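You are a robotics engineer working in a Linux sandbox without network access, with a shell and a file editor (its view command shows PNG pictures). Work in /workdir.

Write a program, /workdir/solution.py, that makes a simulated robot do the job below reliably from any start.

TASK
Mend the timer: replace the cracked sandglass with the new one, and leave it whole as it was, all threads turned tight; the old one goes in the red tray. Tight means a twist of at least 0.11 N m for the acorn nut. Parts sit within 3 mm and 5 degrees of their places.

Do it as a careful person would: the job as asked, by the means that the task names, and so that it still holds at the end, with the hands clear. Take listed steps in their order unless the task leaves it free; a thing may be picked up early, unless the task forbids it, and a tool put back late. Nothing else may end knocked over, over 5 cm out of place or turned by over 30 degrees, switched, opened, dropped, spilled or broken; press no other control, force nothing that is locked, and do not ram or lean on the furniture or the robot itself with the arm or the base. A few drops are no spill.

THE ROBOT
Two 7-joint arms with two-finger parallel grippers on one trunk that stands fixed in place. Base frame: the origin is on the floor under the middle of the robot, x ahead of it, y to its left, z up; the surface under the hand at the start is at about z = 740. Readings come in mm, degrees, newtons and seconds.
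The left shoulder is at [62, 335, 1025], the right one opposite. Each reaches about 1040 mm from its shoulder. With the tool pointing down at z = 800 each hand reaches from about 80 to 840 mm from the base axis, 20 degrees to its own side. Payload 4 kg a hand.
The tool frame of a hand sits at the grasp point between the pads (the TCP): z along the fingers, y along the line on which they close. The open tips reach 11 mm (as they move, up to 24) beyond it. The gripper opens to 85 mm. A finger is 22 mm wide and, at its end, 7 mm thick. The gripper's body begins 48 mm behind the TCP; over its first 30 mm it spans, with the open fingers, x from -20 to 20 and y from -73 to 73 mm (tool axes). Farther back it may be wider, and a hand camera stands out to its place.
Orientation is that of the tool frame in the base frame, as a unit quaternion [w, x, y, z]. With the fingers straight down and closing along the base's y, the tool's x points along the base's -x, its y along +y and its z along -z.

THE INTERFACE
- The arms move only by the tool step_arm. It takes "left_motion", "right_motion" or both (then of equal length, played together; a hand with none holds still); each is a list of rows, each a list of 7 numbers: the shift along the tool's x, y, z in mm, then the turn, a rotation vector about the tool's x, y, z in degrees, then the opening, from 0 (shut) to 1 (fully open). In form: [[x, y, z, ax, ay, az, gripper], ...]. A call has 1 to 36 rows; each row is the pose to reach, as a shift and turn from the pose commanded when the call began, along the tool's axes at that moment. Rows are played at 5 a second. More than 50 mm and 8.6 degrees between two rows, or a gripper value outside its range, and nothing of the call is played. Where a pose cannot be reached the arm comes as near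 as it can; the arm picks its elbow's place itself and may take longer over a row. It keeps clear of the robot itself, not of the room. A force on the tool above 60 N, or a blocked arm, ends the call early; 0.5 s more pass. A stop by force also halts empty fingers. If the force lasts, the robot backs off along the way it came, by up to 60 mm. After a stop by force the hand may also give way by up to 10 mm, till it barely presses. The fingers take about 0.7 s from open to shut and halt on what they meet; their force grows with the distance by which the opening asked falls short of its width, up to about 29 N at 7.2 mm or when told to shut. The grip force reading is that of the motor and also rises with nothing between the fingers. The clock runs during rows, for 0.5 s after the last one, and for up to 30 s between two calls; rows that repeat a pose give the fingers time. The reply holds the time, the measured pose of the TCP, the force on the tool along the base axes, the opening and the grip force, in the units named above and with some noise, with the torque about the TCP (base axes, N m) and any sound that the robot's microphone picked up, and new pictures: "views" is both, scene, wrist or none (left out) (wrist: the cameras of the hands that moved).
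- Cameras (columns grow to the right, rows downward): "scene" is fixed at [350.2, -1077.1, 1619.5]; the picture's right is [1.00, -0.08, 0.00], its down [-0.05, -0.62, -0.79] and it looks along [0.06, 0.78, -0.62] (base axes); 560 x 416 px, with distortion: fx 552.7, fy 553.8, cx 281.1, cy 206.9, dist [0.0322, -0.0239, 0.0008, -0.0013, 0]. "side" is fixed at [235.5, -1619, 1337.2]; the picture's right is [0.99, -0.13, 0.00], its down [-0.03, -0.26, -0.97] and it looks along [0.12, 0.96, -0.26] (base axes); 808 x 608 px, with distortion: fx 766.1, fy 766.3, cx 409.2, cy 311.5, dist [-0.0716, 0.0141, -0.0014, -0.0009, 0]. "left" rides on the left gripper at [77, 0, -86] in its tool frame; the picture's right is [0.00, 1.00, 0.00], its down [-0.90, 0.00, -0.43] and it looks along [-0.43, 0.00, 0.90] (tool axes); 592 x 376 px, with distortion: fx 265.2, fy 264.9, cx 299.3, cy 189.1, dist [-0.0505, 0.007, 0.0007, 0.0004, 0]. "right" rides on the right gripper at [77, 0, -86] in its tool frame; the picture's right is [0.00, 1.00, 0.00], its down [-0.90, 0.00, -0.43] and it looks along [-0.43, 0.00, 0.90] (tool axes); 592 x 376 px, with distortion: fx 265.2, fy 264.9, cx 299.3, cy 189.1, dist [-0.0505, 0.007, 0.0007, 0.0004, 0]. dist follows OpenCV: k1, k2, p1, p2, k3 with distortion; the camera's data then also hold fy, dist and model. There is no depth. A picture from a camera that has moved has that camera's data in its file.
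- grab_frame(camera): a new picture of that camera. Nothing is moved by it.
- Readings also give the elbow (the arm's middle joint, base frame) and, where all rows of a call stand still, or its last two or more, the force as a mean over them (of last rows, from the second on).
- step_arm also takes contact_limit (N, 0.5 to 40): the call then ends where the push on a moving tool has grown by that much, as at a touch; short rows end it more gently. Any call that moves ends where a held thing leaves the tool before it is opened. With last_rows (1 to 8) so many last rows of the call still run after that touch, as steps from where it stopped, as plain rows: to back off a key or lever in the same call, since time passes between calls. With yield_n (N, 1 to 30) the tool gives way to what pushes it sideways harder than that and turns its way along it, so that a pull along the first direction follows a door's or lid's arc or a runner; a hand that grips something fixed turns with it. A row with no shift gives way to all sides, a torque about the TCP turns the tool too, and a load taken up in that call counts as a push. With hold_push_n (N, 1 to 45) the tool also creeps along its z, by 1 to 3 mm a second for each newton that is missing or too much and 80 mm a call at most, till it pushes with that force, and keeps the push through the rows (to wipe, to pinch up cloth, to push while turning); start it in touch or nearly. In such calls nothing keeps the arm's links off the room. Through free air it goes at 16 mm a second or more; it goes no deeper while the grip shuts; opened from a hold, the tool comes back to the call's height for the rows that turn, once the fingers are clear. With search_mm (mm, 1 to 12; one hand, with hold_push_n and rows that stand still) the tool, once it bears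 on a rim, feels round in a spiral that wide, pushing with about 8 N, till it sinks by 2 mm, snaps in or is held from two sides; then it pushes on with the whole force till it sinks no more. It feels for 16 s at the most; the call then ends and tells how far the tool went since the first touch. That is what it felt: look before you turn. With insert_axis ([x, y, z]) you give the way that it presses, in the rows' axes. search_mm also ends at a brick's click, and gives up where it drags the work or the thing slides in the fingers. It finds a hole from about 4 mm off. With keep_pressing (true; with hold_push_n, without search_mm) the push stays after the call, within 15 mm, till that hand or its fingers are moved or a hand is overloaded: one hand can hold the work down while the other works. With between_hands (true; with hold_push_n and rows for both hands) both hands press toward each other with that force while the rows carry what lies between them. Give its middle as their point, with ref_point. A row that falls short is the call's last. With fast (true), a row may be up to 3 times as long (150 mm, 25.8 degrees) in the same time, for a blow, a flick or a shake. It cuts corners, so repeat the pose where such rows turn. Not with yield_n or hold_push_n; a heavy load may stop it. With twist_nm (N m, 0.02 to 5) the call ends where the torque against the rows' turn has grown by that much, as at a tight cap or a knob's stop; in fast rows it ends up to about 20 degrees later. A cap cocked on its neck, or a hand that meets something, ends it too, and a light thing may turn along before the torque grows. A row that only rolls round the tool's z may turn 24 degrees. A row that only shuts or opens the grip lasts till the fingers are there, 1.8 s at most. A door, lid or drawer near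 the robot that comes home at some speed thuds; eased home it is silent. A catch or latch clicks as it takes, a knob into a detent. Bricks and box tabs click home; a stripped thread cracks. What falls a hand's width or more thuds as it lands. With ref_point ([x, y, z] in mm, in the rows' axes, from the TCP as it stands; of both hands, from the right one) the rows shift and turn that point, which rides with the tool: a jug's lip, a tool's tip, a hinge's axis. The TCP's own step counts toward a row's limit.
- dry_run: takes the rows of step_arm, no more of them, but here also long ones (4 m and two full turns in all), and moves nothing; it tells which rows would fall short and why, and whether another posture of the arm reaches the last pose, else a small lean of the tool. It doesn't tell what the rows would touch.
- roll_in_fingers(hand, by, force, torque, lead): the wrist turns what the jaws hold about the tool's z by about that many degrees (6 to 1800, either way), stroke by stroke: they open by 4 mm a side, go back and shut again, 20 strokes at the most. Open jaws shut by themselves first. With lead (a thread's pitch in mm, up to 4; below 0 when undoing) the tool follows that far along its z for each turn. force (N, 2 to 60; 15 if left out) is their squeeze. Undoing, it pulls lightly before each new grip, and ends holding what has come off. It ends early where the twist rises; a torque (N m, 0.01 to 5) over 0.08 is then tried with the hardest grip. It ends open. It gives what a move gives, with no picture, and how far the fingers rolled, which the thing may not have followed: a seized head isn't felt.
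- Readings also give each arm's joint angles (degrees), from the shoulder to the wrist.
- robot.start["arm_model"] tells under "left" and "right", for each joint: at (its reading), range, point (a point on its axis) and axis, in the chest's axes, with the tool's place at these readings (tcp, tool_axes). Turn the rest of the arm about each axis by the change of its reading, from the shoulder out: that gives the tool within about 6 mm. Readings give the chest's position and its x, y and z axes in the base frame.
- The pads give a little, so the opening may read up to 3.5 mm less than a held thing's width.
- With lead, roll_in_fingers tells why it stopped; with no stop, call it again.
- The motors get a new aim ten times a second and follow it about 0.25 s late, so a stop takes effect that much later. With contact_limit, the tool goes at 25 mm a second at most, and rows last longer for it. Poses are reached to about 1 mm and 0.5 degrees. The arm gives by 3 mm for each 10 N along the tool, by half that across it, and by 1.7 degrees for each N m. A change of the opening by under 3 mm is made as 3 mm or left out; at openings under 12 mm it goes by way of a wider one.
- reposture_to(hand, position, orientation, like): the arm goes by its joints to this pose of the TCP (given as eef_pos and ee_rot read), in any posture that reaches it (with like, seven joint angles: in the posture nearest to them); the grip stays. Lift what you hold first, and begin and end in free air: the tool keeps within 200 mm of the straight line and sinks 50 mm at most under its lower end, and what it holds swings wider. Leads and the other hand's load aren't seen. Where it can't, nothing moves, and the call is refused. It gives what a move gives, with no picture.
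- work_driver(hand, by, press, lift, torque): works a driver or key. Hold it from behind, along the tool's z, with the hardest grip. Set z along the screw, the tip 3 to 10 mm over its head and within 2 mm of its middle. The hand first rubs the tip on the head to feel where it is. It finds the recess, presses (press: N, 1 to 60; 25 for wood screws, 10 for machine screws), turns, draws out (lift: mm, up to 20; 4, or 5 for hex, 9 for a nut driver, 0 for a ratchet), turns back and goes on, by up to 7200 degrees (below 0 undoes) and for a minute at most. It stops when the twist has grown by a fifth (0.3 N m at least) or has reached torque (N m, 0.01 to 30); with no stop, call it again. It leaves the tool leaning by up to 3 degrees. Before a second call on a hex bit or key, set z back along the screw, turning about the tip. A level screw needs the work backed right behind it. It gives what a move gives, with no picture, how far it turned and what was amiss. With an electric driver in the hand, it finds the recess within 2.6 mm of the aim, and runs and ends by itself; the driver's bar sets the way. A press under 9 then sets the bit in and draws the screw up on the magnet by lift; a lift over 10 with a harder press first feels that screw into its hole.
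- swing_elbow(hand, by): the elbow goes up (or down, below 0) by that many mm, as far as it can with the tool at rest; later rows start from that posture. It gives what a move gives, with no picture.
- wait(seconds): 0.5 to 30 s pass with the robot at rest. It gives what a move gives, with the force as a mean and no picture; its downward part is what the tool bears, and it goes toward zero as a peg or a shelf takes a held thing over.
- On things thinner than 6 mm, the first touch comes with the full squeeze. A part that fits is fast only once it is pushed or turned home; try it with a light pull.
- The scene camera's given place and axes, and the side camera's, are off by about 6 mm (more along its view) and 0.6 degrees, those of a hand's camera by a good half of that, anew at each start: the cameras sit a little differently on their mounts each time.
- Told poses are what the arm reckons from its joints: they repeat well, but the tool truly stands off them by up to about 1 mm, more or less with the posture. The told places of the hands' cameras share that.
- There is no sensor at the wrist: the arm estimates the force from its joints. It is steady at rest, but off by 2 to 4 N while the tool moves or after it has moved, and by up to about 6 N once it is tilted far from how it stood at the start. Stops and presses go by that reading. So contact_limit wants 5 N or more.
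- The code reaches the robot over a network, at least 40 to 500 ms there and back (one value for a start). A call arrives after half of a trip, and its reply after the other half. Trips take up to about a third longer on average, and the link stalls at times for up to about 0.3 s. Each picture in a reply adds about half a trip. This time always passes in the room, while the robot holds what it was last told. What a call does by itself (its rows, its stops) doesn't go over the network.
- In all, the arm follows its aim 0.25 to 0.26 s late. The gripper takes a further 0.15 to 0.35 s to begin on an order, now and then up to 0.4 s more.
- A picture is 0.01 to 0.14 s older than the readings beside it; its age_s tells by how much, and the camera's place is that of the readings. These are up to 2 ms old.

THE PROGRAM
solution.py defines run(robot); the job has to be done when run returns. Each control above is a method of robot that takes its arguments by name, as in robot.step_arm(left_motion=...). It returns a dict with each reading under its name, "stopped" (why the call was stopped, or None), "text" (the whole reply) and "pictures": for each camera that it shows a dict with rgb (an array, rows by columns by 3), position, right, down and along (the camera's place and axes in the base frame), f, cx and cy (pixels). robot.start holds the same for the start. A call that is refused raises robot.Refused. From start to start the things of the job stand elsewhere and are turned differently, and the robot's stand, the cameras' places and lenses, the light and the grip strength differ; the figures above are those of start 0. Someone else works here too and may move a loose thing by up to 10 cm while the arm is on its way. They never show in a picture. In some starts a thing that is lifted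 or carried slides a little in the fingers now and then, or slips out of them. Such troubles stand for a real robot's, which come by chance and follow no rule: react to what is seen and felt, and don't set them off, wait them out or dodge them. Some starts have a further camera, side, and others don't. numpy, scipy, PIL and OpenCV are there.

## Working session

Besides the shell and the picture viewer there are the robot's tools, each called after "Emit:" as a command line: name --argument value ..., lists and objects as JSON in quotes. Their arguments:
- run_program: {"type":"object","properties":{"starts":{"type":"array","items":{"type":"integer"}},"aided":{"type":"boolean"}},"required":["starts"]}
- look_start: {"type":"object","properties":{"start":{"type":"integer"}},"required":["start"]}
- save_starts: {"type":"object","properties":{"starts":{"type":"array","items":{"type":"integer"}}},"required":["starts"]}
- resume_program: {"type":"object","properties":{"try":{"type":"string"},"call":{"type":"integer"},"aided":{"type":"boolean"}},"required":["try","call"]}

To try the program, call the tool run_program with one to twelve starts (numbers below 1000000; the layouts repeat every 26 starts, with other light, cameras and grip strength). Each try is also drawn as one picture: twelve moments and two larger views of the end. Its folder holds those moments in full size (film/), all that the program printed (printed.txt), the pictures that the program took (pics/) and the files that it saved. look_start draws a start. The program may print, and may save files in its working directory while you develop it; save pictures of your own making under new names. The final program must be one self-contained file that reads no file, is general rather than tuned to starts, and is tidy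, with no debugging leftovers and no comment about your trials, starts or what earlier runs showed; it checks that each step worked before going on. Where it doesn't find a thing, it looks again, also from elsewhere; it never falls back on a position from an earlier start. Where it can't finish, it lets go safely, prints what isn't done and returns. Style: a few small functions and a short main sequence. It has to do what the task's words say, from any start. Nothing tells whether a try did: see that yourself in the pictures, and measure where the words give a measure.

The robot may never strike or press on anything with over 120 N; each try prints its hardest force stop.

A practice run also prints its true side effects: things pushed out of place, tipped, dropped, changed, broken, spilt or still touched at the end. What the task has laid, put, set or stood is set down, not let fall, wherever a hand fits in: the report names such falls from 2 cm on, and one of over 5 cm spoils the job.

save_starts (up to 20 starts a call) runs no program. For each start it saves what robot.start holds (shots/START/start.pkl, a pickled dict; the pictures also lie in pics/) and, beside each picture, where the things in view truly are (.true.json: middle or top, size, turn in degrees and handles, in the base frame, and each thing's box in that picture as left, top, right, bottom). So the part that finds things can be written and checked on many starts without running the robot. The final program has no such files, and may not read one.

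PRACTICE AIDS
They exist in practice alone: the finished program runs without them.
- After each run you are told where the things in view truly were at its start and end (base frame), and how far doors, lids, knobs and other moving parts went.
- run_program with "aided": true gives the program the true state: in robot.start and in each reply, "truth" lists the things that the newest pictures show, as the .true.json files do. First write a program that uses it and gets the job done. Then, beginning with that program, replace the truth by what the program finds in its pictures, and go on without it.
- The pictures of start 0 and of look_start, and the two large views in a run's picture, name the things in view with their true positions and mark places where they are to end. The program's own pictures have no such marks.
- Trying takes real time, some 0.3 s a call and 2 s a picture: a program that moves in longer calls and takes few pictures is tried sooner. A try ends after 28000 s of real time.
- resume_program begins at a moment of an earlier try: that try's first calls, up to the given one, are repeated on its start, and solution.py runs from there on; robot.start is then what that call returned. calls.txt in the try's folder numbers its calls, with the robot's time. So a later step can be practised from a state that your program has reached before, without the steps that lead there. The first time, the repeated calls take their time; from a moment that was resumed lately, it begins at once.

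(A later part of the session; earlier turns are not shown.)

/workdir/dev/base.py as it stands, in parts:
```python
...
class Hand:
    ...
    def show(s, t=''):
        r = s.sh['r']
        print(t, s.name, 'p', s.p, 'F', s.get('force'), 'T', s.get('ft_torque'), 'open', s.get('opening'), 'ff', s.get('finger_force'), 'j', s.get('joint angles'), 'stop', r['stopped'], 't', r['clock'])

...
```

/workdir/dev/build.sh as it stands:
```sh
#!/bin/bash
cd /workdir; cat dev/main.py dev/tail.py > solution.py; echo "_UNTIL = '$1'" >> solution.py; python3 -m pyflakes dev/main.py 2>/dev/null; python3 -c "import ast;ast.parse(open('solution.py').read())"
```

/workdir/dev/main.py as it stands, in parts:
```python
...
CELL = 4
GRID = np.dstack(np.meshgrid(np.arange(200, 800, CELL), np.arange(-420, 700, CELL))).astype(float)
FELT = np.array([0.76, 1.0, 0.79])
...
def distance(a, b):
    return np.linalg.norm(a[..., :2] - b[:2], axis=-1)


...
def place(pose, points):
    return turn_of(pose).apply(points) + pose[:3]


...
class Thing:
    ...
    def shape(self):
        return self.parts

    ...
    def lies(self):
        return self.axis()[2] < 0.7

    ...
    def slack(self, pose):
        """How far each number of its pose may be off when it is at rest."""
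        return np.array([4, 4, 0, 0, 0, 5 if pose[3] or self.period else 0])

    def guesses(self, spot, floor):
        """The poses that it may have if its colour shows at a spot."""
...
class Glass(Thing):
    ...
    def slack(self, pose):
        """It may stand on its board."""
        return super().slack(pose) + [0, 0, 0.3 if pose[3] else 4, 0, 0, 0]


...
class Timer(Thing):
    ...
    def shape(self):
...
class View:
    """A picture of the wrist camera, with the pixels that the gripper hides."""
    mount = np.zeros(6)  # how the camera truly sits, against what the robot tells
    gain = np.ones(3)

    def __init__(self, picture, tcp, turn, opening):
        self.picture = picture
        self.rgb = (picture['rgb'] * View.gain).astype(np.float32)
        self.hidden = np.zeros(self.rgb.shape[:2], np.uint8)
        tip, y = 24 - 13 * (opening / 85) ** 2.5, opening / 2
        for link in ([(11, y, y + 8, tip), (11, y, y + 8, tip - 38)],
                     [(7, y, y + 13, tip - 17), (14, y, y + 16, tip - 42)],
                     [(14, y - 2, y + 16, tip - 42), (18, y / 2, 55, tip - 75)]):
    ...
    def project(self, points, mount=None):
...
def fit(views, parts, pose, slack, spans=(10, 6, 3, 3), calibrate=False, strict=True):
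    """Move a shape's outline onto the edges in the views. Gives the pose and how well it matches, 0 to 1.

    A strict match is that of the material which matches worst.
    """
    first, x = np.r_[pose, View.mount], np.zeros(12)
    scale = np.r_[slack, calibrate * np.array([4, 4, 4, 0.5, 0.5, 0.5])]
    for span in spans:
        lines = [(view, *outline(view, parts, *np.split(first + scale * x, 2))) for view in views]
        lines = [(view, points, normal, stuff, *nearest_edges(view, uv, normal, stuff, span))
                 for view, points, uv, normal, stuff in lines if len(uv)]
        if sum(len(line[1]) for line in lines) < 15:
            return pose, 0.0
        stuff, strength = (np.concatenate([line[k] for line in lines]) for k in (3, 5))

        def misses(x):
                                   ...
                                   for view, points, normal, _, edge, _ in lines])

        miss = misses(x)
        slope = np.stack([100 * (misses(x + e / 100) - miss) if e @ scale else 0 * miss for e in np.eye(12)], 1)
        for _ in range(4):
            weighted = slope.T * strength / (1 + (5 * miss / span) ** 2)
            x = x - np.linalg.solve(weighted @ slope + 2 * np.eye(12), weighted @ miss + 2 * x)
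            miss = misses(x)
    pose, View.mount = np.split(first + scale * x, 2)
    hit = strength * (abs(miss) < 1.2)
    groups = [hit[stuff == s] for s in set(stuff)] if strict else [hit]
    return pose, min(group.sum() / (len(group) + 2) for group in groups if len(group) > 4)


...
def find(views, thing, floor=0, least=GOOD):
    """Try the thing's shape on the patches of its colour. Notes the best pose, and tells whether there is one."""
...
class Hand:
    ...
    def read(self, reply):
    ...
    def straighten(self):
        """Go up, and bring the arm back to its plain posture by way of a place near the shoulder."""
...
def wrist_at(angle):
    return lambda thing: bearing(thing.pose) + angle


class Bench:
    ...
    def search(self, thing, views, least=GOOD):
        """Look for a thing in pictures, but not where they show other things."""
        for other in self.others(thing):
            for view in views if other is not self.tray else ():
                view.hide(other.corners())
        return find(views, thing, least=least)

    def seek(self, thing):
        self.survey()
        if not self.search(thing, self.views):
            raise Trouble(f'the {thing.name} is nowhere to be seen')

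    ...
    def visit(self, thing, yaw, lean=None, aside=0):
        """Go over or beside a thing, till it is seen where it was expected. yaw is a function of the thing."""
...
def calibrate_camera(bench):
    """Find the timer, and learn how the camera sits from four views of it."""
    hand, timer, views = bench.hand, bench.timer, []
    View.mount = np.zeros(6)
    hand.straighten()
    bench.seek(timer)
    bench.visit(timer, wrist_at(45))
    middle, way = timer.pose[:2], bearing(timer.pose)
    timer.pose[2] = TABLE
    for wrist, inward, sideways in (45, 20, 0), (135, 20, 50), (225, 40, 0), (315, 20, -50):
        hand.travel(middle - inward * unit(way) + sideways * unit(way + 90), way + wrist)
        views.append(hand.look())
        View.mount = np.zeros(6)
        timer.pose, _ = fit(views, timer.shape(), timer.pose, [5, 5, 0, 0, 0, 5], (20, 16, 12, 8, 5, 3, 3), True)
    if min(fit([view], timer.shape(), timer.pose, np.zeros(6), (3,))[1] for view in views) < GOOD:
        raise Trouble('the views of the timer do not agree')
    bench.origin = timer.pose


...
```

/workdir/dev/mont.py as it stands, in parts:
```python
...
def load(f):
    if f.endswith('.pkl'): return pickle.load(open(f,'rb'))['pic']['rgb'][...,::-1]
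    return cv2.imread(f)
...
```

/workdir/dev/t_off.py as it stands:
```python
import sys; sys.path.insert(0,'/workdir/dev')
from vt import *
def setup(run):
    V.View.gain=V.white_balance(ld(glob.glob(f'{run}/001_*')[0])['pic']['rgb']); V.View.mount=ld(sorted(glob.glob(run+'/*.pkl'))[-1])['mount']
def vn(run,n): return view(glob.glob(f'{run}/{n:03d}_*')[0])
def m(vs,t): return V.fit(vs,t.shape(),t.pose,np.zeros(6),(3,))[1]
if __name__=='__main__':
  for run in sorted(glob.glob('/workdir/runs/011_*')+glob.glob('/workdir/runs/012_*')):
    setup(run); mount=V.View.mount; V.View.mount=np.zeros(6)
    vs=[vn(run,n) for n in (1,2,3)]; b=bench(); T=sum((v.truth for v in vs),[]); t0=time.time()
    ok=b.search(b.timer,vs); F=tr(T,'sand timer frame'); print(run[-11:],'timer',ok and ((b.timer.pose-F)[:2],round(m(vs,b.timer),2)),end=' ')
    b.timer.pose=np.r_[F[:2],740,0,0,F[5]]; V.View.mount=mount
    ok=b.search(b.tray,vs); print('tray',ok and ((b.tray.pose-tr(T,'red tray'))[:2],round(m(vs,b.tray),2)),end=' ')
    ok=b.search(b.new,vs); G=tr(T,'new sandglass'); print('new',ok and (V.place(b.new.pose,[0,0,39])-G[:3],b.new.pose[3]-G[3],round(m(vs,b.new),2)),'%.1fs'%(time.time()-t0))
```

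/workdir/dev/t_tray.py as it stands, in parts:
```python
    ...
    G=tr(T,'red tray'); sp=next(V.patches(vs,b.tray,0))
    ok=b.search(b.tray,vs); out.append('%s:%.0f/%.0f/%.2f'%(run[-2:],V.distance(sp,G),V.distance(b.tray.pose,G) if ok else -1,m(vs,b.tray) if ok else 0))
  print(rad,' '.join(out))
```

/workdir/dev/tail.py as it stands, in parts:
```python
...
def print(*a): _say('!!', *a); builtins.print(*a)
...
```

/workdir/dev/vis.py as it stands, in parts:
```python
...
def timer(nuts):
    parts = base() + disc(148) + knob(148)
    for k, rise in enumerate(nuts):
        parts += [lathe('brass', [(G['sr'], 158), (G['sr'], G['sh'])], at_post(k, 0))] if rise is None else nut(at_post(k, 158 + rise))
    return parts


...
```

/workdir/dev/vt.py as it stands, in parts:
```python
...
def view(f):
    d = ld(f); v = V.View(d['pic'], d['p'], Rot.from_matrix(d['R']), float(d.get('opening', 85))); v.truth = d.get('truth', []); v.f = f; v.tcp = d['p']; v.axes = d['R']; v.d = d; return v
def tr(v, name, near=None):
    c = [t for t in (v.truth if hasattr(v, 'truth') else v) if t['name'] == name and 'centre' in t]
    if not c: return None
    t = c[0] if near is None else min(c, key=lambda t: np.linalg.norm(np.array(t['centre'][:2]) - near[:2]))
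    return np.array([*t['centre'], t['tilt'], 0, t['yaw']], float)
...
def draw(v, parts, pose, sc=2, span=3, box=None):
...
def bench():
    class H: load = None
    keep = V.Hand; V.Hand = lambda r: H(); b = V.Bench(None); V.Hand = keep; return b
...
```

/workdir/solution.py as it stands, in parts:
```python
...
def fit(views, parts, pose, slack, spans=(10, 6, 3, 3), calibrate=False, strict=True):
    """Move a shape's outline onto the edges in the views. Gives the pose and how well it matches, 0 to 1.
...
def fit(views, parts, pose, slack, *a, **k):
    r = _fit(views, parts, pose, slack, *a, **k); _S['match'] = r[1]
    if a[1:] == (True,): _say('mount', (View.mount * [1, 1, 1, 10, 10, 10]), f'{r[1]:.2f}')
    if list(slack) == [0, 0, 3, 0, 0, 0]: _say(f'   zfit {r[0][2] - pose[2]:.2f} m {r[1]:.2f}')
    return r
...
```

```bash
cd /workdir/dev; cat > t_tim.py <<'E'
from t_off import *
for run in sorted(glob.glob('/workdir/runs/011_*')+glob.glob('/workdir/runs/012_*')):
    setup(run); mount=V.View.mount; out=[]
    for mm in (np.zeros(6), mount-[0,0,14,0,0,0], mount+[0,0,14,0,0,0]):
        V.View.mount=mm; vs=[vn(run,n) for n in (1,2,3,4)]; T=sum((v.truth for v in vs),[]); F=tr(T,'sand timer frame'); o=[]
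        for s in [vs[:3]]+[[v] for v in vs[:2]]:
            b=bench(); ok=V.find(s,b.timer,least=0.1); o.append('%.0f/%.2f'%(V.distance(b.timer.pose,F),m(s,b.timer)) if ok else '   -   ')
        p,q=V.fit([vs[3]],b.timer.shape(),np.r_[F[:2]+4,740,0,0,F[5]],b.timer.slack(F)); o.append('close %.2f'%q)
        out.append(' '.join(o))
    print(run[-2:],' | '.join(out),flush=True)
E
time python3 t_tim.py
```

```text
26 4/0.51 5/0.68 426/0.17 close 0.74 | 8/0.52 8/0.67 431/0.21 close 0.73 | 5/0.35 7/0.61 373/0.19 close 0.38
30 6/0.45 261/0.27 8/0.69 close 0.34 | 5/0.46 226/0.21 5/0.71 close 0.23 | 7/0.59 264/0.28 7/0.78 close 0.40
31 4/0.53 4/0.77 5/0.33 close 0.72 | 7/0.53 7/0.77 17/0.26 close 0.12 | 4/0.31 5/0.77 9/0.22 close 0.29
32 6/0.55 5/0.72 6/0.59 close 0.14 | 5/0.53 4/0.77 6/0.54 close 0.25 | 4/0.48 6/0.71 5/0.56 close 0.28
33 6/0.59 5/0.75 5/0.68 close 0.18 | 11/0.40 10/0.77 11/0.72 close 0.31 | 3/0.59 1/0.70 3/0.69 close 0.35
35 2/0.63 2/0.73 21/0.24 close 0.78 | 7/0.55 7/0.74 23/0.13 close 0.26 | 4/0.58 4/0.73 27/0.20 close 0.18
39 5/0.46 198/0.23 4/0.70 close 0.72 | 1/0.66 241/0.26 2/0.69 close 0.73 | 12/0.34 231/0.27 10/0.72 close 0.56
41 2/0.63 3/0.76 2/0.63 close 0.76 | 8/0.49 7/0.76 7/0.66 close 0.25 | 5/0.60 4/0.78 5/0.61 close 0.80
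42 2/0.67 3/0.85 17/0.23 close 0.81 | 6/0.35 1/0.81 6/0.64 close 0.60 | 7/0.44 7/0.72 20/0.22 close 0.27
44 3/0.55 8/0.71 4/0.62 close 0.59 | 6/0.63 7/0.66 6/0.65 close 0.31 | 8/0.44 5/0.69 5/0.66 close 0.24
47 2/0.44 177/0.24 3/0.55 close 0.68 | 5/0.42 39/0.22 6/0.55 close 0.48 | 8/0.41 168/0.24 8/0.35 close 0.23
50 3/0.74 105/0.27 3/0.80 close 0.63 | 3/0.68 192/0.27 4/0.79 close 0.67 | 10/0.45 99/0.27 9/0.79 close 0.27
24 1/0.81 101/0.31 2/0.77 close 0.68 | 5/0.51 259/0.27 5/0.75 close 0.27 | 6/0.68 100/0.32 6/0.77 close 0.29
52 3/0.57 3/0.75 53/0.17 close 0.76 | 6/0.61 6/0.73 10/0.18 close 0.19 | 6/0.37 6/0.75 670/0.18 close 0.19
55 5/0.46 373/0.24 5/0.61 close 0.73 | 6/0.38 3/0.63 6/0.60 close 0.20 | 6/0.37 6/0.70 6/0.58 close 0.36
56 4/0.50 248/0.20 5/0.66 close 0.65 | 5/0.41 278/0.18 5/0.64 close 0.25 | 8/0.29 255/0.22 7/0.65 close 0.43
57 3/0.45 3/0.65 10/0.30 close 0.67 | 6/0.43 6/0.64 12/0.25 close 0.23 | 4/0.31 6/0.63 7/0.21 close 0.27
58 4/0.58 4/0.75 3/0.54 close 0.77 | 5/0.36 5/0.76 6/0.48 close 0.30 | 3/0.47 6/0.80 5/0.47 close 0.28
61 2/0.62 2/0.61 23/0.25 close 0.18 | 6/0.49 6/0.61 74/0.20 close 0.21 | 5/0.48 5/0.62 31/0.24 close 0.31
63 2/0.67 4/0.85 3/0.64 close 0.81 | 7/0.65 4/0.83 5/0.68 close 0.20 | 5/0.58 7/0.82 5/0.63 close 0.44
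65 10/0.35 6/0.48 9/0.53 close 0.60 | 5/0.41 2/0.52 5/0.58 close 0.46 | 7/0.37 6/0.51 7/0.60 close 0.23
68 3/0.53 5/0.77 3/0.77 close 0.71 | 6/0.45 1/0.71 7/0.73 close 0.28 | 5/0.46 6/0.74 14/0.18 close 0.26
73 2/0.73 114/0.26 2/0.71 close 0.74 | 6/0.47 45/0.25 6/0.71 close 0.30 | 6/0.44 183/0.25 6/0.71 close 0.38
76 6/0.63 103/0.29 6/0.75 close 0.49 | 5/0.78 98/0.23 5/0.79 close 0.18 | 7/0.55 101/0.24 7/0.77 close 0.38
real	6m49.878s
user	6m41.648s
sys	0m0.663s
```

```bash
cd /workdir/dev; python3 - <<'E'
s=open('main.py').read()
s=s.replace("""    mount = np.zeros(6)  # how the camera truly sits, against what the robot tells
    gain = np.ones(3)
""","""    mount = doubt = np.zeros(6)  # how the camera truly sits, against what the robot tells, and how unsure that is
    gain = np.ones(3)
""")
s=s.replace("""    first, x = np.r_[pose, View.mount], np.zeros(12)
    scale = np.r_[slack, calibrate * np.array([4, 4, 4, 0.5, 0.5, 0.5])]
""","""    first, scale, x = np.r_[pose, View.mount], np.r_[slack, View.doubt], np.zeros(12)
""")
s=s.replace("""    pose, View.mount = np.split(first + scale * x, 2)
    hit =""","""    pose, mount = np.split(first + scale * x, 2)
    if calibrate:
        View.mount = mount
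    hit =""")
s=s.replace("""    View.mount = np.zeros(6)
    hand.straighten()
    bench.seek(timer)
""","""    View.mount, View.doubt = np.zeros(6), np.array([4, 4, 4, 0.5, 0.5, 0.5])
    hand.straighten()
    bench.seek(timer)
""")
s=s.replace("""(20, 16, 12, 8, 5, 3, 3), True)
    if min(""","""(20, 16, 12, 8, 5, 3, 3), True)
    View.doubt = np.zeros(6)
    if min(""")
open('main.py','w').write(s)
E
cat > t_tim.py <<'E'
from t_off import *
V.View.doubt=np.array([4,4,4,.5,.5,.5])
for run in sorted(glob.glob('/workdir/runs/012_*'))[int(sys.argv[1])::2]:
    setup(run); mount=V.View.mount; out=[]
    for mm in (np.zeros(6), mount-[4,4,14,0,0,0], mount+[-4,4,14,0,0.5,0]):
        V.View.mount=mm; vs=[vn(run,n) for n in (1,2,3,4)]; T=sum((v.truth for v in vs),[]); F=tr(T,'sand timer frame'); o=[]
        b=bench(); t0=time.time(); ok=V.find(vs[:3],b.timer,least=0.1); o.append('%.0f/%.2f %.1fs'%(V.distance(b.timer.pose,F),m(vs[:3],b.timer),time.time()-t0) if ok else '   -   ')
        p,q=V.fit([vs[3]],b.timer.shape(),b.timer.pose,b.timer.slack(F)); o.append('close %.0f/%.2f'%(V.distance(p,tr(vs[3],'sand timer frame')),q))
        out.append(' '.join(o))
    print(run[-2:],' | '.join(out),flush=True)
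E
export OMP_NUM_THREADS=1 OPENBLAS_NUM_THREADS=1; (python3 t_tim.py 0 & python3 t_tim.py 1; wait)
```

```text
52 1/0.44 0.6s close 1/0.75 | 1/0.22 3.4s close 5/0.75 | 1/0.21 3.4s close 4/0.40
24 1/0.75 0.7s close 1/0.71 | 2/0.23 3.8s close 3/0.42 | 3/0.25 3.8s close 6/0.68
56 1/0.24 3.8s close 3/0.66 | 2/0.21 3.8s close 5/0.60 | 4/0.15 3.7s close 7/0.62
55 1/0.42 3.9s close 2/0.70 | 3/0.38 3.9s close 6/0.69 | 4/0.18 3.9s close 4/0.25
58 1/0.30 3.5s close 1/0.77 | 3/0.27 3.7s close 4/0.46 | 3/0.28 3.7s close 3/0.47
57 0/0.20 3.5s close 1/0.66 | 1/0.15 3.6s close 6/0.66 | 432/0.21 3.6s close 433/0.31
63 0/0.62 0.8s close 1/0.83 | 3/0.30 3.7s close 1/0.35 | 1/0.30 3.7s close 1/0.26
61 0/0.51 3.3s close 1/0.65 | 4/0.21 3.6s close 3/0.33 | 2/0.21 3.5s close 3/0.29
68 9/0.39 3.8s close 6/0.72 | 3/0.39 3.8s close 6/0.73 | 17/0.22 3.7s close 16/0.13
65 2/0.18 4.0s close 2/0.73 | 2/0.27 4.2s close 4/0.64 | 3/0.22 3.7s close 5/0.36
76 2/0.30 3.8s close 2/0.59 | 1/0.25 3.8s close 5/0.50 | 3/0.19 3.6s close 7/0.63
73 1/0.48 0.7s close 1/0.75 | 3/0.36 3.9s close 6/0.76 | 1/0.29 3.6s close 2/0.30
```

```bash
cd /workdir/dev; grep -n -A24 "^def calibrate_camera" main_v2.py; grep -n -A22 "def spot" main_v2.py; grep -n -A32 "^def find" main_v2.py | head -60; grep -h "mount" ../runs/012_start65/log.txt ../runs/012_start61/log.txt; head -12 ../runs/012_start65/log.txt
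```

```text
600:def calibrate_camera(bench):
601-    """Find the timer, and learn how the camera sits from four views of it."""
602-    hand, timer, views = bench.hand, bench.timer, []
603-    View.mount = np.zeros(6)
604-    bench.seek(timer)
605-    bench.visit(timer, wrist_at(45))
606-    middle, way = timer.pose[:2], bearing(timer.pose)
607-    timer.pose[2] = TABLE
608-    for wrist, inward, sideways in (45, 20, 0), (135, 20, 50), (225, 40, 0), (315, 20, -50):
609-        hand.travel(middle - inward * unit(way) + sideways * unit(way + 90), way + wrist)
610-        views.append(hand.look())
611-        View.mount = np.zeros(6)
612-        timer.pose, _ = fit(views, timer.shape(), timer.pose, [5, 5, 0, 0, 0, 5], (20, 16, 12, 8, 5, 3, 3), True)
613-    if min(fit([view], timer.shape(), timer.pose, np.zeros(6), (3,))[1] for view in views) < GOOD:
614-        raise Trouble('the views of the timer do not agree')
615-
616-
617-def find_parts(bench):
618-    for thing in bench.tray, bench.new:
619-        if not bench.search(thing, bench.views[-3:]):
620-            bench.seek(thing)
621-
622-
623-def stand_new_glass(bench):
624-    """Stand it on its sand end if it lies."""
476:    def spot(self, thing, firm=False):
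477-        """Find a thing: where it was, else anywhere in the picture, else from the lookouts."""
478-        if thing.home is not None:
479-            view = self.spot(self.timer)
480-            thing.pose = self.timer.pose_at(thing.home)
481-            return view
482-        view = self.hand.look()
483-        pose, match = fit([view], thing.shape(), thing.pose, thing.slack(thing.pose) * (0.03 if firm else 1))
484-        if match > GOOD:
485-            thing.pose = pose
486-        elif not firm and not self.search(thing, [view]):
487-            self.seek(thing)
488-        return view
489-
490-    def seek(self, thing):
491-        self.survey()
492-        if not self.search(thing, self.views[-3:]):
493-            raise Trouble(f'the {thing.name} is nowhere to be seen')
494-
495-    def search(self, thing, views):
496-        pose = find(views, thing, self.others(thing))
497-        if pose is not None:
498-            thing.pose = pose
311:def find(views, thing, others):
312-    """Try the thing's shape on the patches of its colour. Gives its pose, or None."""
313-    found, best = None, GOOD
314-    for spot in patches(views, thing, others):
315-        guesses = [np.r_[spot, thing.rest, roll, 0, yaw] for roll, yaw in thing.postures()]
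316-        fits = [fit(views, thing.shape(), guess, 2 * thing.slack(guess), (12, 8, 4)) for guess in guesses]
317-        pose = max(fits, key=lambda result: result[1])[0]
318-        pose, match = fit(views, thing.shape(), pose, thing.slack(pose), (4, 3))
319-        if match > best:
320-            found, best = pose, match
321-        if best > SURE:
322-            break
323-    return found
324-
325-
326-# Moving
327-
328-class Hand:
329-    """The left hand and its load. Its yaw is the way its camera faces; a lean below 0 lifts the camera."""
330-
331-    def __init__(self, robot):
332-        self.robot, self.asked, self.load = robot, 85.0, None
333-        self.read(robot.start)
334-
335-    def read(self, reply):
336-        self.pos, self.width = np.array(reply['left_eef_pos'], float), float(reply['left_opening'])
337-        self.turn = Rotation.from_quat(np.roll(reply['left_ee_rot'], -1))
338-        _, y, z = self.turn.as_matrix().T
339-        self.yaw = wrap(heading(y) - 90, bearing(self.pos) - reply['left_joint angles'][6])
340-        self.lean = heading([-z[2], z[:2] @ unit(self.yaw)])
341-        if self.load:
342-            angles = (self.turn * self.load_turn).as_euler('xyz', degrees=True)
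343-            self.load.pose = np.r_[self.pos + self.turn.apply(self.load_offset), angles]
--
617:def find_parts(bench):
618-    for thing in bench.tray, bench.new:
619-        if not bench.search(thing, bench.views[-3:]):
620-            bench.seek(thing)
621-
622-
623-def stand_new_glass(bench):
624-    """Stand it on its sand end if it lies."""
625-    hand = bench.hand
626-    if bench.new.lies():
627-        bench.take(bench.new, facing(90, 360))
628-        xy = bench.free_spot(bench.new, np.array([515, 450]))
629-        hand.travel(xy, hand.yaw + bearing(xy) - bearing(hand.pos))
630-        hand.go(yaw=90)
631-        hand.bring(np.r_[xy, bench.new.rest], 60)
632-        bench.put_down(xy)
633-
634-
635-def shift_timer(bench, shift):
636-    """Carry the whole timer a little way by its knob."""
637-    bench.take(bench.timer, facing(30, 60))
638-    goal = bench.timer.pose[:2] + shift
639-    bench.hand.go(z=bench.hand.pos[2] + 14, step=4)
640-    bench.put_down(goal)
641-    bench.shift = bench.shift + shift
642-
48 mount [ 0.2 -3.9  7.  -3.6 -1.3 -0.7] 0.56
51 mount [-0.2  2.3  9.8 -3.9 -1.6  0.6] 0.63
55 mount [-1.   2.7 10.1 -4.   1.3 -4.7] 0.63
59 mount [-1.1  2.6 10.1 -3.9  1.7 -3.5] 0.62
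17 mount [ 0.4  3.  -7.8 -3.7 -2.3 -1.2] 0.63
20 mount [-0.8  2.5 -8.4 -3.2 -1.7 -0.9] 0.66
24 mount [-1.2  2.9 -8.3 -2.7 -0.1 -2.9] 0.68
27 mount [-1.4  2.7 -8.3 -3.   0.4 -0.6] 0.65
4 == calibrate_camera 5
6    SHORT [ 400. -110.] 1130 0 0 at [ 413.3   44.1 1111.2] 0 0 [175.4, -40.5, 91.2, 72.7, 41.7, 102.1, 106.8]
13  search timer 3 False
13 !! calibrate_camera: the timer is nowhere to be seen
37  search timer 3 True [623.5 110.9 742.9   0.    0.   11. ] m 0.15 err [  0.5 -10.1   2.9] tilt 0 dyaw 2.0
44  search timer 1 True [615.7 117.9 747.1   0.    0.    8.8] m 0.10 err [-7.3 -3.1  7.1] tilt 0 dyaw -0.2
44  #7 spot timer [615.7 117.9 747.1   8.8] m 0.10 err [-7.3 -3.1  7.1] tilt 0 dyaw -0.2 hand [624.1 111.1 964. ] 45 0 j3 -16.3
48 mount [ 0.2 -3.9  7.  -3.6 -1.3 -0.7] 0.56
51 mount [-0.2  2.3  9.8 -3.9 -1.6  0.6] 0.63
55 mount [-1.   2.7 10.1 -4.   1.3 -4.7] 0.63
59 mount [-1.1  2.6 10.1 -3.9  1.7 -3.5] 0.62
59 == find_parts 107
```

```bash
cd /workdir/dev; sed -i 's/pose, match = fit(views, thing.shape(), pose, thing.slack(pose), (4, 3))/pose, match = fit(views, thing.shape(), pose, thing.slack(pose))/' main.py
cat > t_tim.py <<'E'
from t_off import *
V.View.doubt=np.array([4,4,4,.5,.5,.5])
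for run in sorted(glob.glob('/workdir/runs/012_*'))[int(sys.argv[1])::2]:
    setup(run); mount=V.View.mount; out=[]
    for mm in (np.zeros(6), mount-[4,4,14,0,0,0], mount+[-4,4,14,0,0.5,0]):
        V.View.mount=mm; vs=[vn(run,n) for n in (1,2,3,4)]; T=sum((v.truth for v in vs),[]); F=tr(T,'sand timer frame'); o=[]
        b=bench(); t0=time.time(); ok=V.find(vs[:3],b.timer); o.append('%.0f/%.2f %.1fs'%(V.distance(b.timer.pose,F),V.fit(vs[:3],b.timer.shape(),b.timer.pose,b.timer.slack(F))[1],time.time()-t0) if ok else '   -   ')
        if ok: p,q=V.fit([vs[3]],b.timer.shape(),b.timer.pose,b.timer.slack(F)); o.append('close %.0f/%.2f'%(V.distance(p,tr(vs[3],'sand timer frame')),q))
        out.append(' '.join(o))
    print(run[-2:],' | '.join(out),flush=True)
E
export OMP_NUM_THREADS=1 OPENBLAS_NUM_THREADS=1; (python3 t_tim.py 0 & python3 t_tim.py 1; wait)
```

```text
24 1/0.80 0.8s close 1/0.70 | 1/0.80 0.8s close 4/0.63 | 1/0.78 0.8s close 2/0.27
52 1/0.76 0.7s close 1/0.75 | 1/0.77 0.7s close 6/0.76 | 1/0.47 3.5s close 2/0.30
55 1/0.68 3.9s close 2/0.70 | 1/0.69 4.0s close 2/0.35 | 1/0.54 3.8s close 2/0.24
56 1/0.73 3.9s close 3/0.65 | 1/0.74 3.9s close 0/0.30 | 1/0.60 3.9s close 2/0.31
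57 0/0.54 3.6s close 1/0.66 | 0/0.56 3.7s close 5/0.67 | 4/0.52 3.7s close 6/0.69
58 1/0.72 3.7s close 1/0.77 | 1/0.68 3.9s close 2/0.45 | 3/0.67 3.9s close 2/0.39
63 0/0.80 0.9s close 1/0.82 | 0/0.79 0.8s close 2/0.47 | 0/0.79 0.8s close 5/0.65
61 0/0.69 3.6s close 1/0.66 | 0/0.67 3.6s close 4/0.50 | 2/0.68 3.6s close 2/0.27
68 2/0.81 0.7s close 3/0.71 | 2/0.81 0.7s close 1/0.42 | 18/0.33 3.9s close 18/0.16
76 1/0.82 0.8s close 3/0.59 | 1/0.80 0.8s close 4/0.55 | 1/0.63 4.0s close 1/0.22
65 1/0.60 4.0s close 3/0.73 | 1/0.59 4.2s close 3/0.62 | 1/0.61 4.0s close 3/0.33
73 1/0.78 0.8s close 1/0.76 | 0/0.78 0.7s close 5/0.71 | 1/0.37 4.0s close 2/0.30
```

```bash
cd /workdir/dev; cat > t_tim.py <<'E'
from t_off import *
V.View.doubt=np.array([4,4,4,.5,.5,.5])
for run in sorted(glob.glob('/workdir/runs/012_*'))[int(sys.argv[1])::2]:
    setup(run); mount=V.View.mount; out=[]
    fs=sorted(glob.glob(run+'/*calibrate*'))
    for mm in (np.zeros(6), mount-[4,4,14,0,0,0], mount+[-4,4,14,0,0.5,0]):
        V.View.mount=mm; vs=[vn(run,n) for n in (1,2,3)]; cv=[view(f) for f in fs[-5:]]; F=tr(cv[-1],'sand timer frame'); o=[]
        b=bench(); t=b.timer; ok=V.find(vs,t)
        if not ok: out.append('-'); continue
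        V.fit(vs,t.shape(),t.pose,t.slack(F),calibrate=True); o.append('rough %.0f'%np.linalg.norm((V.View.mount-mount)[:3]))
        t.pose,q=V.fit(cv[:1],t.shape(),t.pose,t.slack(F)); o.append('close %.2f'%q); t.pose[2]=740
        for k in range(2,6): t.pose,_=V.fit(cv[1:k],t.shape(),t.pose,[5,5,0,0,0,5],(16,12,8,5,3,3),True)
        o.append('cal %.1f e%.1f'%(np.linalg.norm((V.View.mount-mount)[:3]),V.distance(t.pose,F)))
        out.append(' '.join(o))
    print(run[-2:],' | '.join(out),flush=True)
E
export OMP_NUM_THREADS=1 OPENBLAS_NUM_THREADS=1; (python3 t_tim.py 0 & python3 t_tim.py 1; wait)
```

```text
24 rough 2 close 0.72 cal 0.0 e0.6 | rough 4 close 0.69 cal 0.1 e0.6 | rough 4 close 0.69 cal 0.0 e0.6
52 rough 1 close 0.75 cal 0.0 e0.5 | rough 4 close 0.76 cal 0.0 e0.5 | rough 5 close 0.75 cal 0.1 e0.5
55 rough 1 close 0.69 cal 0.0 e0.4 | rough 4 close 0.69 cal 0.0 e0.4 | rough 4 close 0.69 cal 0.0 e0.4
56 rough 1 close 0.65 cal 0.1 e0.8 | rough 3 close 0.67 cal 0.0 e0.8 | rough 4 close 0.65 cal 0.1 e0.8
57 rough 2 close 0.67 cal 0.0 e0.8 | rough 4 close 0.65 cal 0.0 e0.8 | rough 6 close 0.66 cal 0.0 e0.8
58 rough 1 close 0.76 cal 0.0 e0.5 | rough 4 close 0.77 cal 0.0 e0.5 | rough 5 close 0.76 cal 0.0 e0.5
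63 rough 1 close 0.81 cal 0.0 e0.3 | rough 3 close 0.81 cal 0.0 e0.3 | rough 3 close 0.84 cal 0.0 e0.3
61 rough 3 close 0.65 cal 0.0 e0.4 | rough 4 close 0.63 cal 0.0 e0.4 | rough 4 close 0.66 cal 0.0 e0.4
68 rough 2 close 0.72 cal 0.0 e0.7 | rough 4 close 0.72 cal 0.0 e0.7 | rough 13 close 0.41 cal 11.6 e12.5
76 rough 2 close 0.60 cal 0.0 e0.4 | rough 3 close 0.62 cal 0.0 e0.4 | rough 5 close 0.62 cal 0.0 e0.4
65 rough 3 close 0.52 cal 0.1 e0.5 | rough 4 close 0.52 cal 0.1 e0.5 | rough 3 close 0.50 cal 0.0 e0.5
73 rough 2 close 0.74 cal 0.0 e0.3 | rough 4 close 0.76 cal 0.0 e0.3 | rough 9 close 0.73 cal 0.0 e0.3
```

```bash
cd /workdir/dev; python3 - <<'E'
s=open('main.py').read()
s=s.replace("""    bench.seek(timer)
    bench.visit(timer, wrist_at(45))
""","""    bench.seek(timer)
    fit(bench.views, timer.shape(), timer.pose, timer.slack(timer.pose), calibrate=True)
    bench.visit(timer, wrist_at(45))
""")
s=s.replace("""        View.mount = np.zeros(6)
        timer.pose, _ = fit(views, timer.shape(), timer.pose, [5, 5, 0, 0, 0, 5], (20, 16, 12, 8, 5, 3, 3), True)
""","""        timer.pose, _ = fit(views, timer.shape(), timer.pose, [5, 5, 0, 0, 0, 5], (16, 12, 8, 5, 3, 3), True)
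""")
s=s.replace('"""Find the timer, and learn how the camera sits from four views of it."""','"""Find the timer, and learn how the camera sits: roughly from afar, then from four close views."""')
open('main.py','w').write(s)
E
cat > t_nut.py <<'E'
from t_off import *
def nuts(v): return [np.array([*t['centre'],t['tilt']]) for t in v.truth if t['name']=='acorn nut' and 'centre' in t]
for run,groups in (('012_start73',[[n] for n in range(96,110)]),('012_start68',[[57,58,59]]+[[n] for n in range(55,70)])):
    run='/workdir/runs/'+run; setup(run)
    for g in groups:
        vs=[vn(run,n) for n in g]; b=bench(); T=sum((v.truth for v in vs),[]); F=tr(T,'sand timer frame')
        if F is not None: b.timer.pose=np.r_[F[:2],740,0,0,F[5]]
        N=sum((nuts(v) for v in vs),[]); res=[]
        for n in b.nuts: n.home=None
        for nut in b.nuts:
            if not b.search(nut,vs): break
            e=min(N,key=lambda t:V.distance(t,nut.pose)) if N else np.zeros(4); res.append('e%.0f tilt %d/%d m%.2f'%(V.distance(e,nut.pose),nut.pose[3],e[3],m(vs,nut)))
        print(run[-2:],g,'z%.0f'%vs[0].tcp[2],vs[0].d['load'] and vs[0].d['load'][0],'true',len({tuple(n[:2]) for n in N if n[2]<800}),res,flush=True)
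E
OMP_NUM_THREADS=1 python3 t_nut.py
```

```text
73 [96] z965 None true 3 ['e2 tilt 0/0 m0.93', 'e1 tilt 0/0 m0.89', 'e2 tilt 0/0 m0.85']
73 [97] z817 None true 3 ['e1 tilt 0/0 m0.95', 'e102 tilt 90/0 m0.40', 'e101 tilt 90/0 m0.41']
73 [98] z964 None true 3 ['e1 tilt 0/0 m0.80', 'e4 tilt 90/0 m0.76', 'e109 tilt 90/0 m0.50']
73 [99] z966 None true 3 ['e1 tilt 0/0 m0.80', 'e3 tilt 90/0 m0.84', 'e137 tilt 90/0 m0.38']
73 [100] z814 None true 3 ['e1 tilt 0/0 m0.93', 'e114 tilt 90/0 m0.54', 'e116 tilt 90/0 m0.66']
73 [101] z766 acorn nut true 3 ['e1 tilt 0/0 m0.93']
73 [102] z965 None true 3 ['e1 tilt 0/0 m0.88', 'e3 tilt 90/0 m0.84', 'e155 tilt 90/0 m0.41']
73 [103] z965 None true 3 ['e1 tilt 0/0 m0.92', 'e1 tilt 0/0 m0.85', 'e125 tilt 90/0 m0.52']
73 [104] z815 None true 3 ['e1 tilt 0/0 m0.96', 'e6 tilt 90/0 m0.93', 'e124 tilt 90/0 m0.47']
73 [105] z765 acorn nut true 3 ['e1 tilt 0/0 m0.93']
73 [106] z964 None true 3 ['e2 tilt 0/0 m0.92', 'e5 tilt 90/90 m0.65', 'e113 tilt 90/90 m0.56']
73 [107] z966 None true 3 ['e3 tilt 90/90 m0.57', 'e126 tilt 90/90 m0.56', 'e212 tilt 90/0 m0.45']
73 [108] z815 None true 3 ['e2 tilt 90/90 m0.82', 'e106 tilt 90/90 m0.57', 'e107 tilt 90/90 m0.76']
73 [109] z765 acorn nut true 3 ['e3 tilt 90/90 m0.50', 'e7 tilt 90/90 m0.68', 'e152 tilt 90/90 m0.39']
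68 [57, 58, 59] z1129 old sandglass true 3 ['e1 tilt 0/0 m0.94', 'e1 tilt 90/0 m0.77', 'e404 tilt 0/0 m0.52']
68 [55] z1041 old sandglass true 3 ['e394 tilt 90/0 m0.60', 'e4 tilt 90/0 m0.54', 'e382 tilt 90/0 m0.59']
68 [56] z1041 old sandglass true 3 ['e5 tilt 90/0 m0.62', 'e383 tilt 90/0 m0.58', 'e409 tilt 90/0 m0.50']
68 [57] z1129 old sandglass true 3 ['e1 tilt 0/0 m0.89', 'e1 tilt 90/0 m0.77', 'e2 tilt 90/0 m0.45']
68 [58] z1130 old sandglass true 3 ['e1 tilt 0/0 m0.88']
68 [59] z1130 old sandglass true 3 ['e418 tilt 90/0 m0.42', 'e408 tilt 90/0 m0.47', 'e430 tilt 90/0 m0.43']
68 [60] z1050 old sandglass true 3 ['e2 tilt 0/0 m0.86', 'e387 tilt 90/0 m0.53', 'e418 tilt 90/0 m0.43']
68 [61] z1050 old sandglass true 3 ['e2 tilt 0/0 m0.90', 'e408 tilt 90/0 m0.69', 'e393 tilt 90/0 m0.56']
68 [62] z903 old sandglass true 3 []
68 [63] z965 None true 3 ['e279 tilt 90/0 m0.39', 'e267 tilt 90/0 m0.42', 'e271 tilt 90/0 m0.44']
68 [64] z906 None true 3 ['e272 tilt 90/0 m0.38', 'e278 tilt 90/0 m0.41', 'e267 tilt 90/0 m0.43']
68 [65] z857 old sandglass true 3 []
68 [66] z1036 old sandglass true 3 ['e393 tilt 90/0 m0.52', 'e411 tilt 90/0 m0.44']
68 [67] z906 old sandglass true 3 ['e12 tilt 90/0 m0.90']
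68 [68] z966 None true 3 ['e7 tilt 90/0 m0.93', 'e1 tilt 0/0 m0.93', 'e317 tilt 90/0 m0.39']
68 [69] z966 None true 3 ['e7 tilt 90/0 m0.93', 'e2 tilt 0/0 m0.93', 'e342 tilt 90/0 m0.38']
```

```bash
cd /workdir/dev; cat > t_nut2.py <<'E'
from t_off import *
ims=[]
for run,n in [('012_start73',98),('012_start73',100),('012_start73',104),('012_start73',106),('012_start73',108),('012_start68',55),('012_start68',61),('012_start68',68),('012_start68',67)]:
    run='/workdir/runs/'+run; setup(run); v=vn(run,n); v0=vn(run,n); b=bench(); F=tr(v,'sand timer frame')
    if F is not None: b.timer.pose=np.r_[F[:2],740,0,0,F[5]]
    for nut in b.nuts: nut.home=None
    im=draw(v0,None,None,1)
    for nut in b.nuts:
        if not b.search(nut,[v]): break
        for _,p in nut.parts: cv2.polylines(im,[cv2.convexHull(v.project(V.place(nut.pose,p)).astype(np.int32))],True,(0,0,255) if nut.lies() else (255,255,0))
        cv2.putText(im,'%.2f'%m([v],nut),tuple(v.project(nut.pose[:3]).astype(int)+15),0,.5,(255,255,255))
    ims.append(im)
show(ims,3)
E
OMP_NUM_THREADS=1 python3 t_nut2.py
```

```text
(no output)
```

View /tmp/m.png

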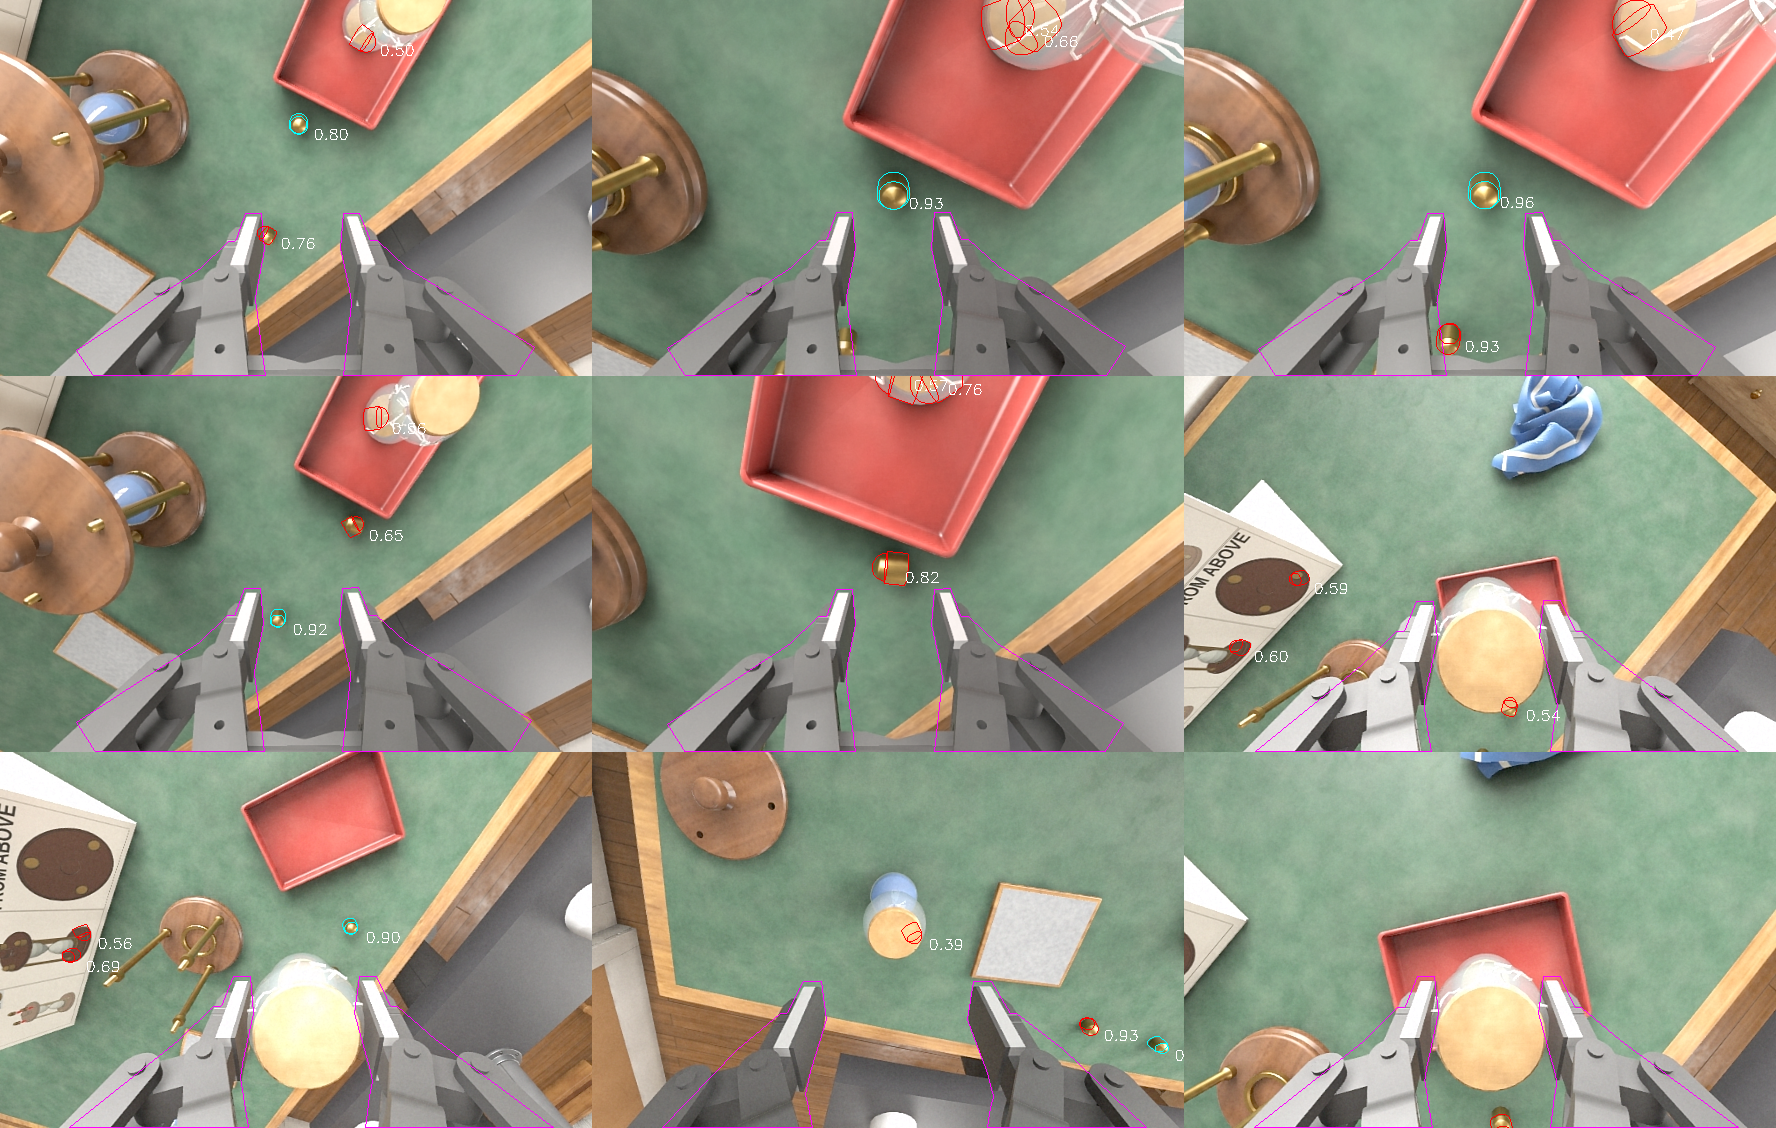

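```bash
cd /workdir/dev; python3 - <<'E'
import glob,json,numpy as np
seen=set()
for f in sorted(glob.glob('/workdir/shots/*/**/*.true.json',recursive=True)):
    d=json.load(open(f)); d=d if isinstance(d,list) else d.get('things',d)
    for t in d:
        if 'leaf' in t['name'] or 'card' in t['name'] or 'instr' in t['name']:
            k=str({a:b for a,b in t.items() if a!='box' and 'box' not in a})
            if k not in seen: seen.add(k)
print(len(seen)); print('\n'.join(sorted(seen)[:40]))
E
cat > t_nut3.py <<'E'
from t_off import *
run='/workdir/runs/012_start73'; setup(run)
for n in 96,97,99,100,103,104,106,107,108:
    v=vn(run,n); nut=V.Nut(0); t=tr(v,'acorn nut',v.tcp); sp=t[:2]
    fits=[V.fit([v],nut.shape(),g,2*nut.slack(g),(12,8,4)) for g in nut.guesses(sp,0)]
    fits=[V.fit([v],nut.shape(),p,nut.slack(p)) for p,_ in fits]
    print(n,'z%.0f'%v.tcp[2],'tilt',t[3],'stand %.2f'%fits[0][1],'lie',np.array([q for _,q in fits[1:]]).round(2).max(), [(round(p[5]),round(q,2)) for p,q in sorted(fits[1:],key=lambda r:-r[1])[:8]])
E
OMP_NUM_THREADS=1 python3 t_nut3.py
```

```text
0

96 z965 tilt 0.0 stand 0.85 lie 0.56 [(125, np.float64(0.56)), (94, np.float64(0.55)), (305, np.float64(0.54)), (-3, np.float64(0.53)), (107, np.float64(0.53)), (165, np.float64(0.53)), (181, np.float64(0.53)), (255, np.float64(0.52))]
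97 z817 tilt 0.0 stand 0.95 lie 0.56 [(175, np.float64(0.56)), (153, np.float64(0.54)), (187, np.float64(0.52)), (169, np.float64(0.48)), (99, np.float64(0.48)), (194, np.float64(0.47)), (3, np.float64(0.47)), (313, np.float64(0.47))]
99 z966 tilt 0.0 stand 0.80 lie 0.57 [(330, np.float64(0.57)), (122, np.float64(0.56)), (194, np.float64(0.56)), (163, np.float64(0.53)), (253, np.float64(0.53)), (295, np.float64(0.53)), (93, np.float64(0.52)), (344, np.float64(0.52))]
100 z814 tilt 0.0 stand 0.93 lie 0.59 [(212, np.float64(0.59)), (252, np.float64(0.54)), (199, np.float64(0.53)), (228, np.float64(0.53)), (146, np.float64(0.52)), (238, np.float64(0.52)), (9, np.float64(0.5)), (60, np.float64(0.48))]
103 z965 tilt 0.0 stand 0.85 lie 0.57 [(167, np.float64(0.57)), (95, np.float64(0.56)), (124, np.float64(0.56)), (343, np.float64(0.56)), (110, np.float64(0.53)), (79, np.float64(0.52)), (-3, np.float64(0.51)), (306, np.float64(0.51))]
104 z815 tilt 0.0 stand 0.96 lie 0.57 [(198, np.float64(0.57)), (188, np.float64(0.56)), (306, np.float64(0.55)), (230, np.float64(0.53)), (212, np.float64(0.53)), (250, np.float64(0.53)), (240, np.float64(0.52)), (144, np.float64(0.5))]
106 z964 tilt 90.0 stand 0.52 lie 0.7 [(133, np.float64(0.7)), (332, np.float64(0.65)), (347, np.float64(0.65)), (14, np.float64(0.64)), (30, np.float64(0.64)), (124, np.float64(0.64)), (323, np.float64(0.62)), (269, np.float64(0.59))]
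107 z966 tilt 90.0 stand 0.56 lie 0.63 [(139, np.float64(0.63)), (125, np.float64(0.6)), (133, np.float64(0.6)), (242, np.float64(0.6)), (19, np.float64(0.59)), (113, np.float64(0.56)), (27, np.float64(0.55)), (278, np.float64(0.52))]
108 z815 tilt 90.0 stand 0.50 lie 0.87 [(122, np.float64(0.87)), (125, np.float64(0.85)), (122, np.float64(0.82)), (135, np.float64(0.56)), (147, np.float64(0.53)), (26, np.float64(0.51)), (28, np.float64(0.51)), (283, np.float64(0.51))]
```

```bash
cd /workdir; sed -i 's/np.arange(200, 800, CELL)/np.arange(200, 740, CELL)/' dev/main.py; bash dev/build.sh; tail -3 solution.py; ls shots | tr '\n' ' '
```

```text
    except Exception: _say(traceback.format_exc()); builtins.print('CRASH', traceback.format_exc()[-300:])
_PLANS = {}
_UNTIL = ''
0 1 10 11 12 13 14 15 16 17 18 19 2 20 21 22 23 24 25 3 4 5 6 7 8 9 
```

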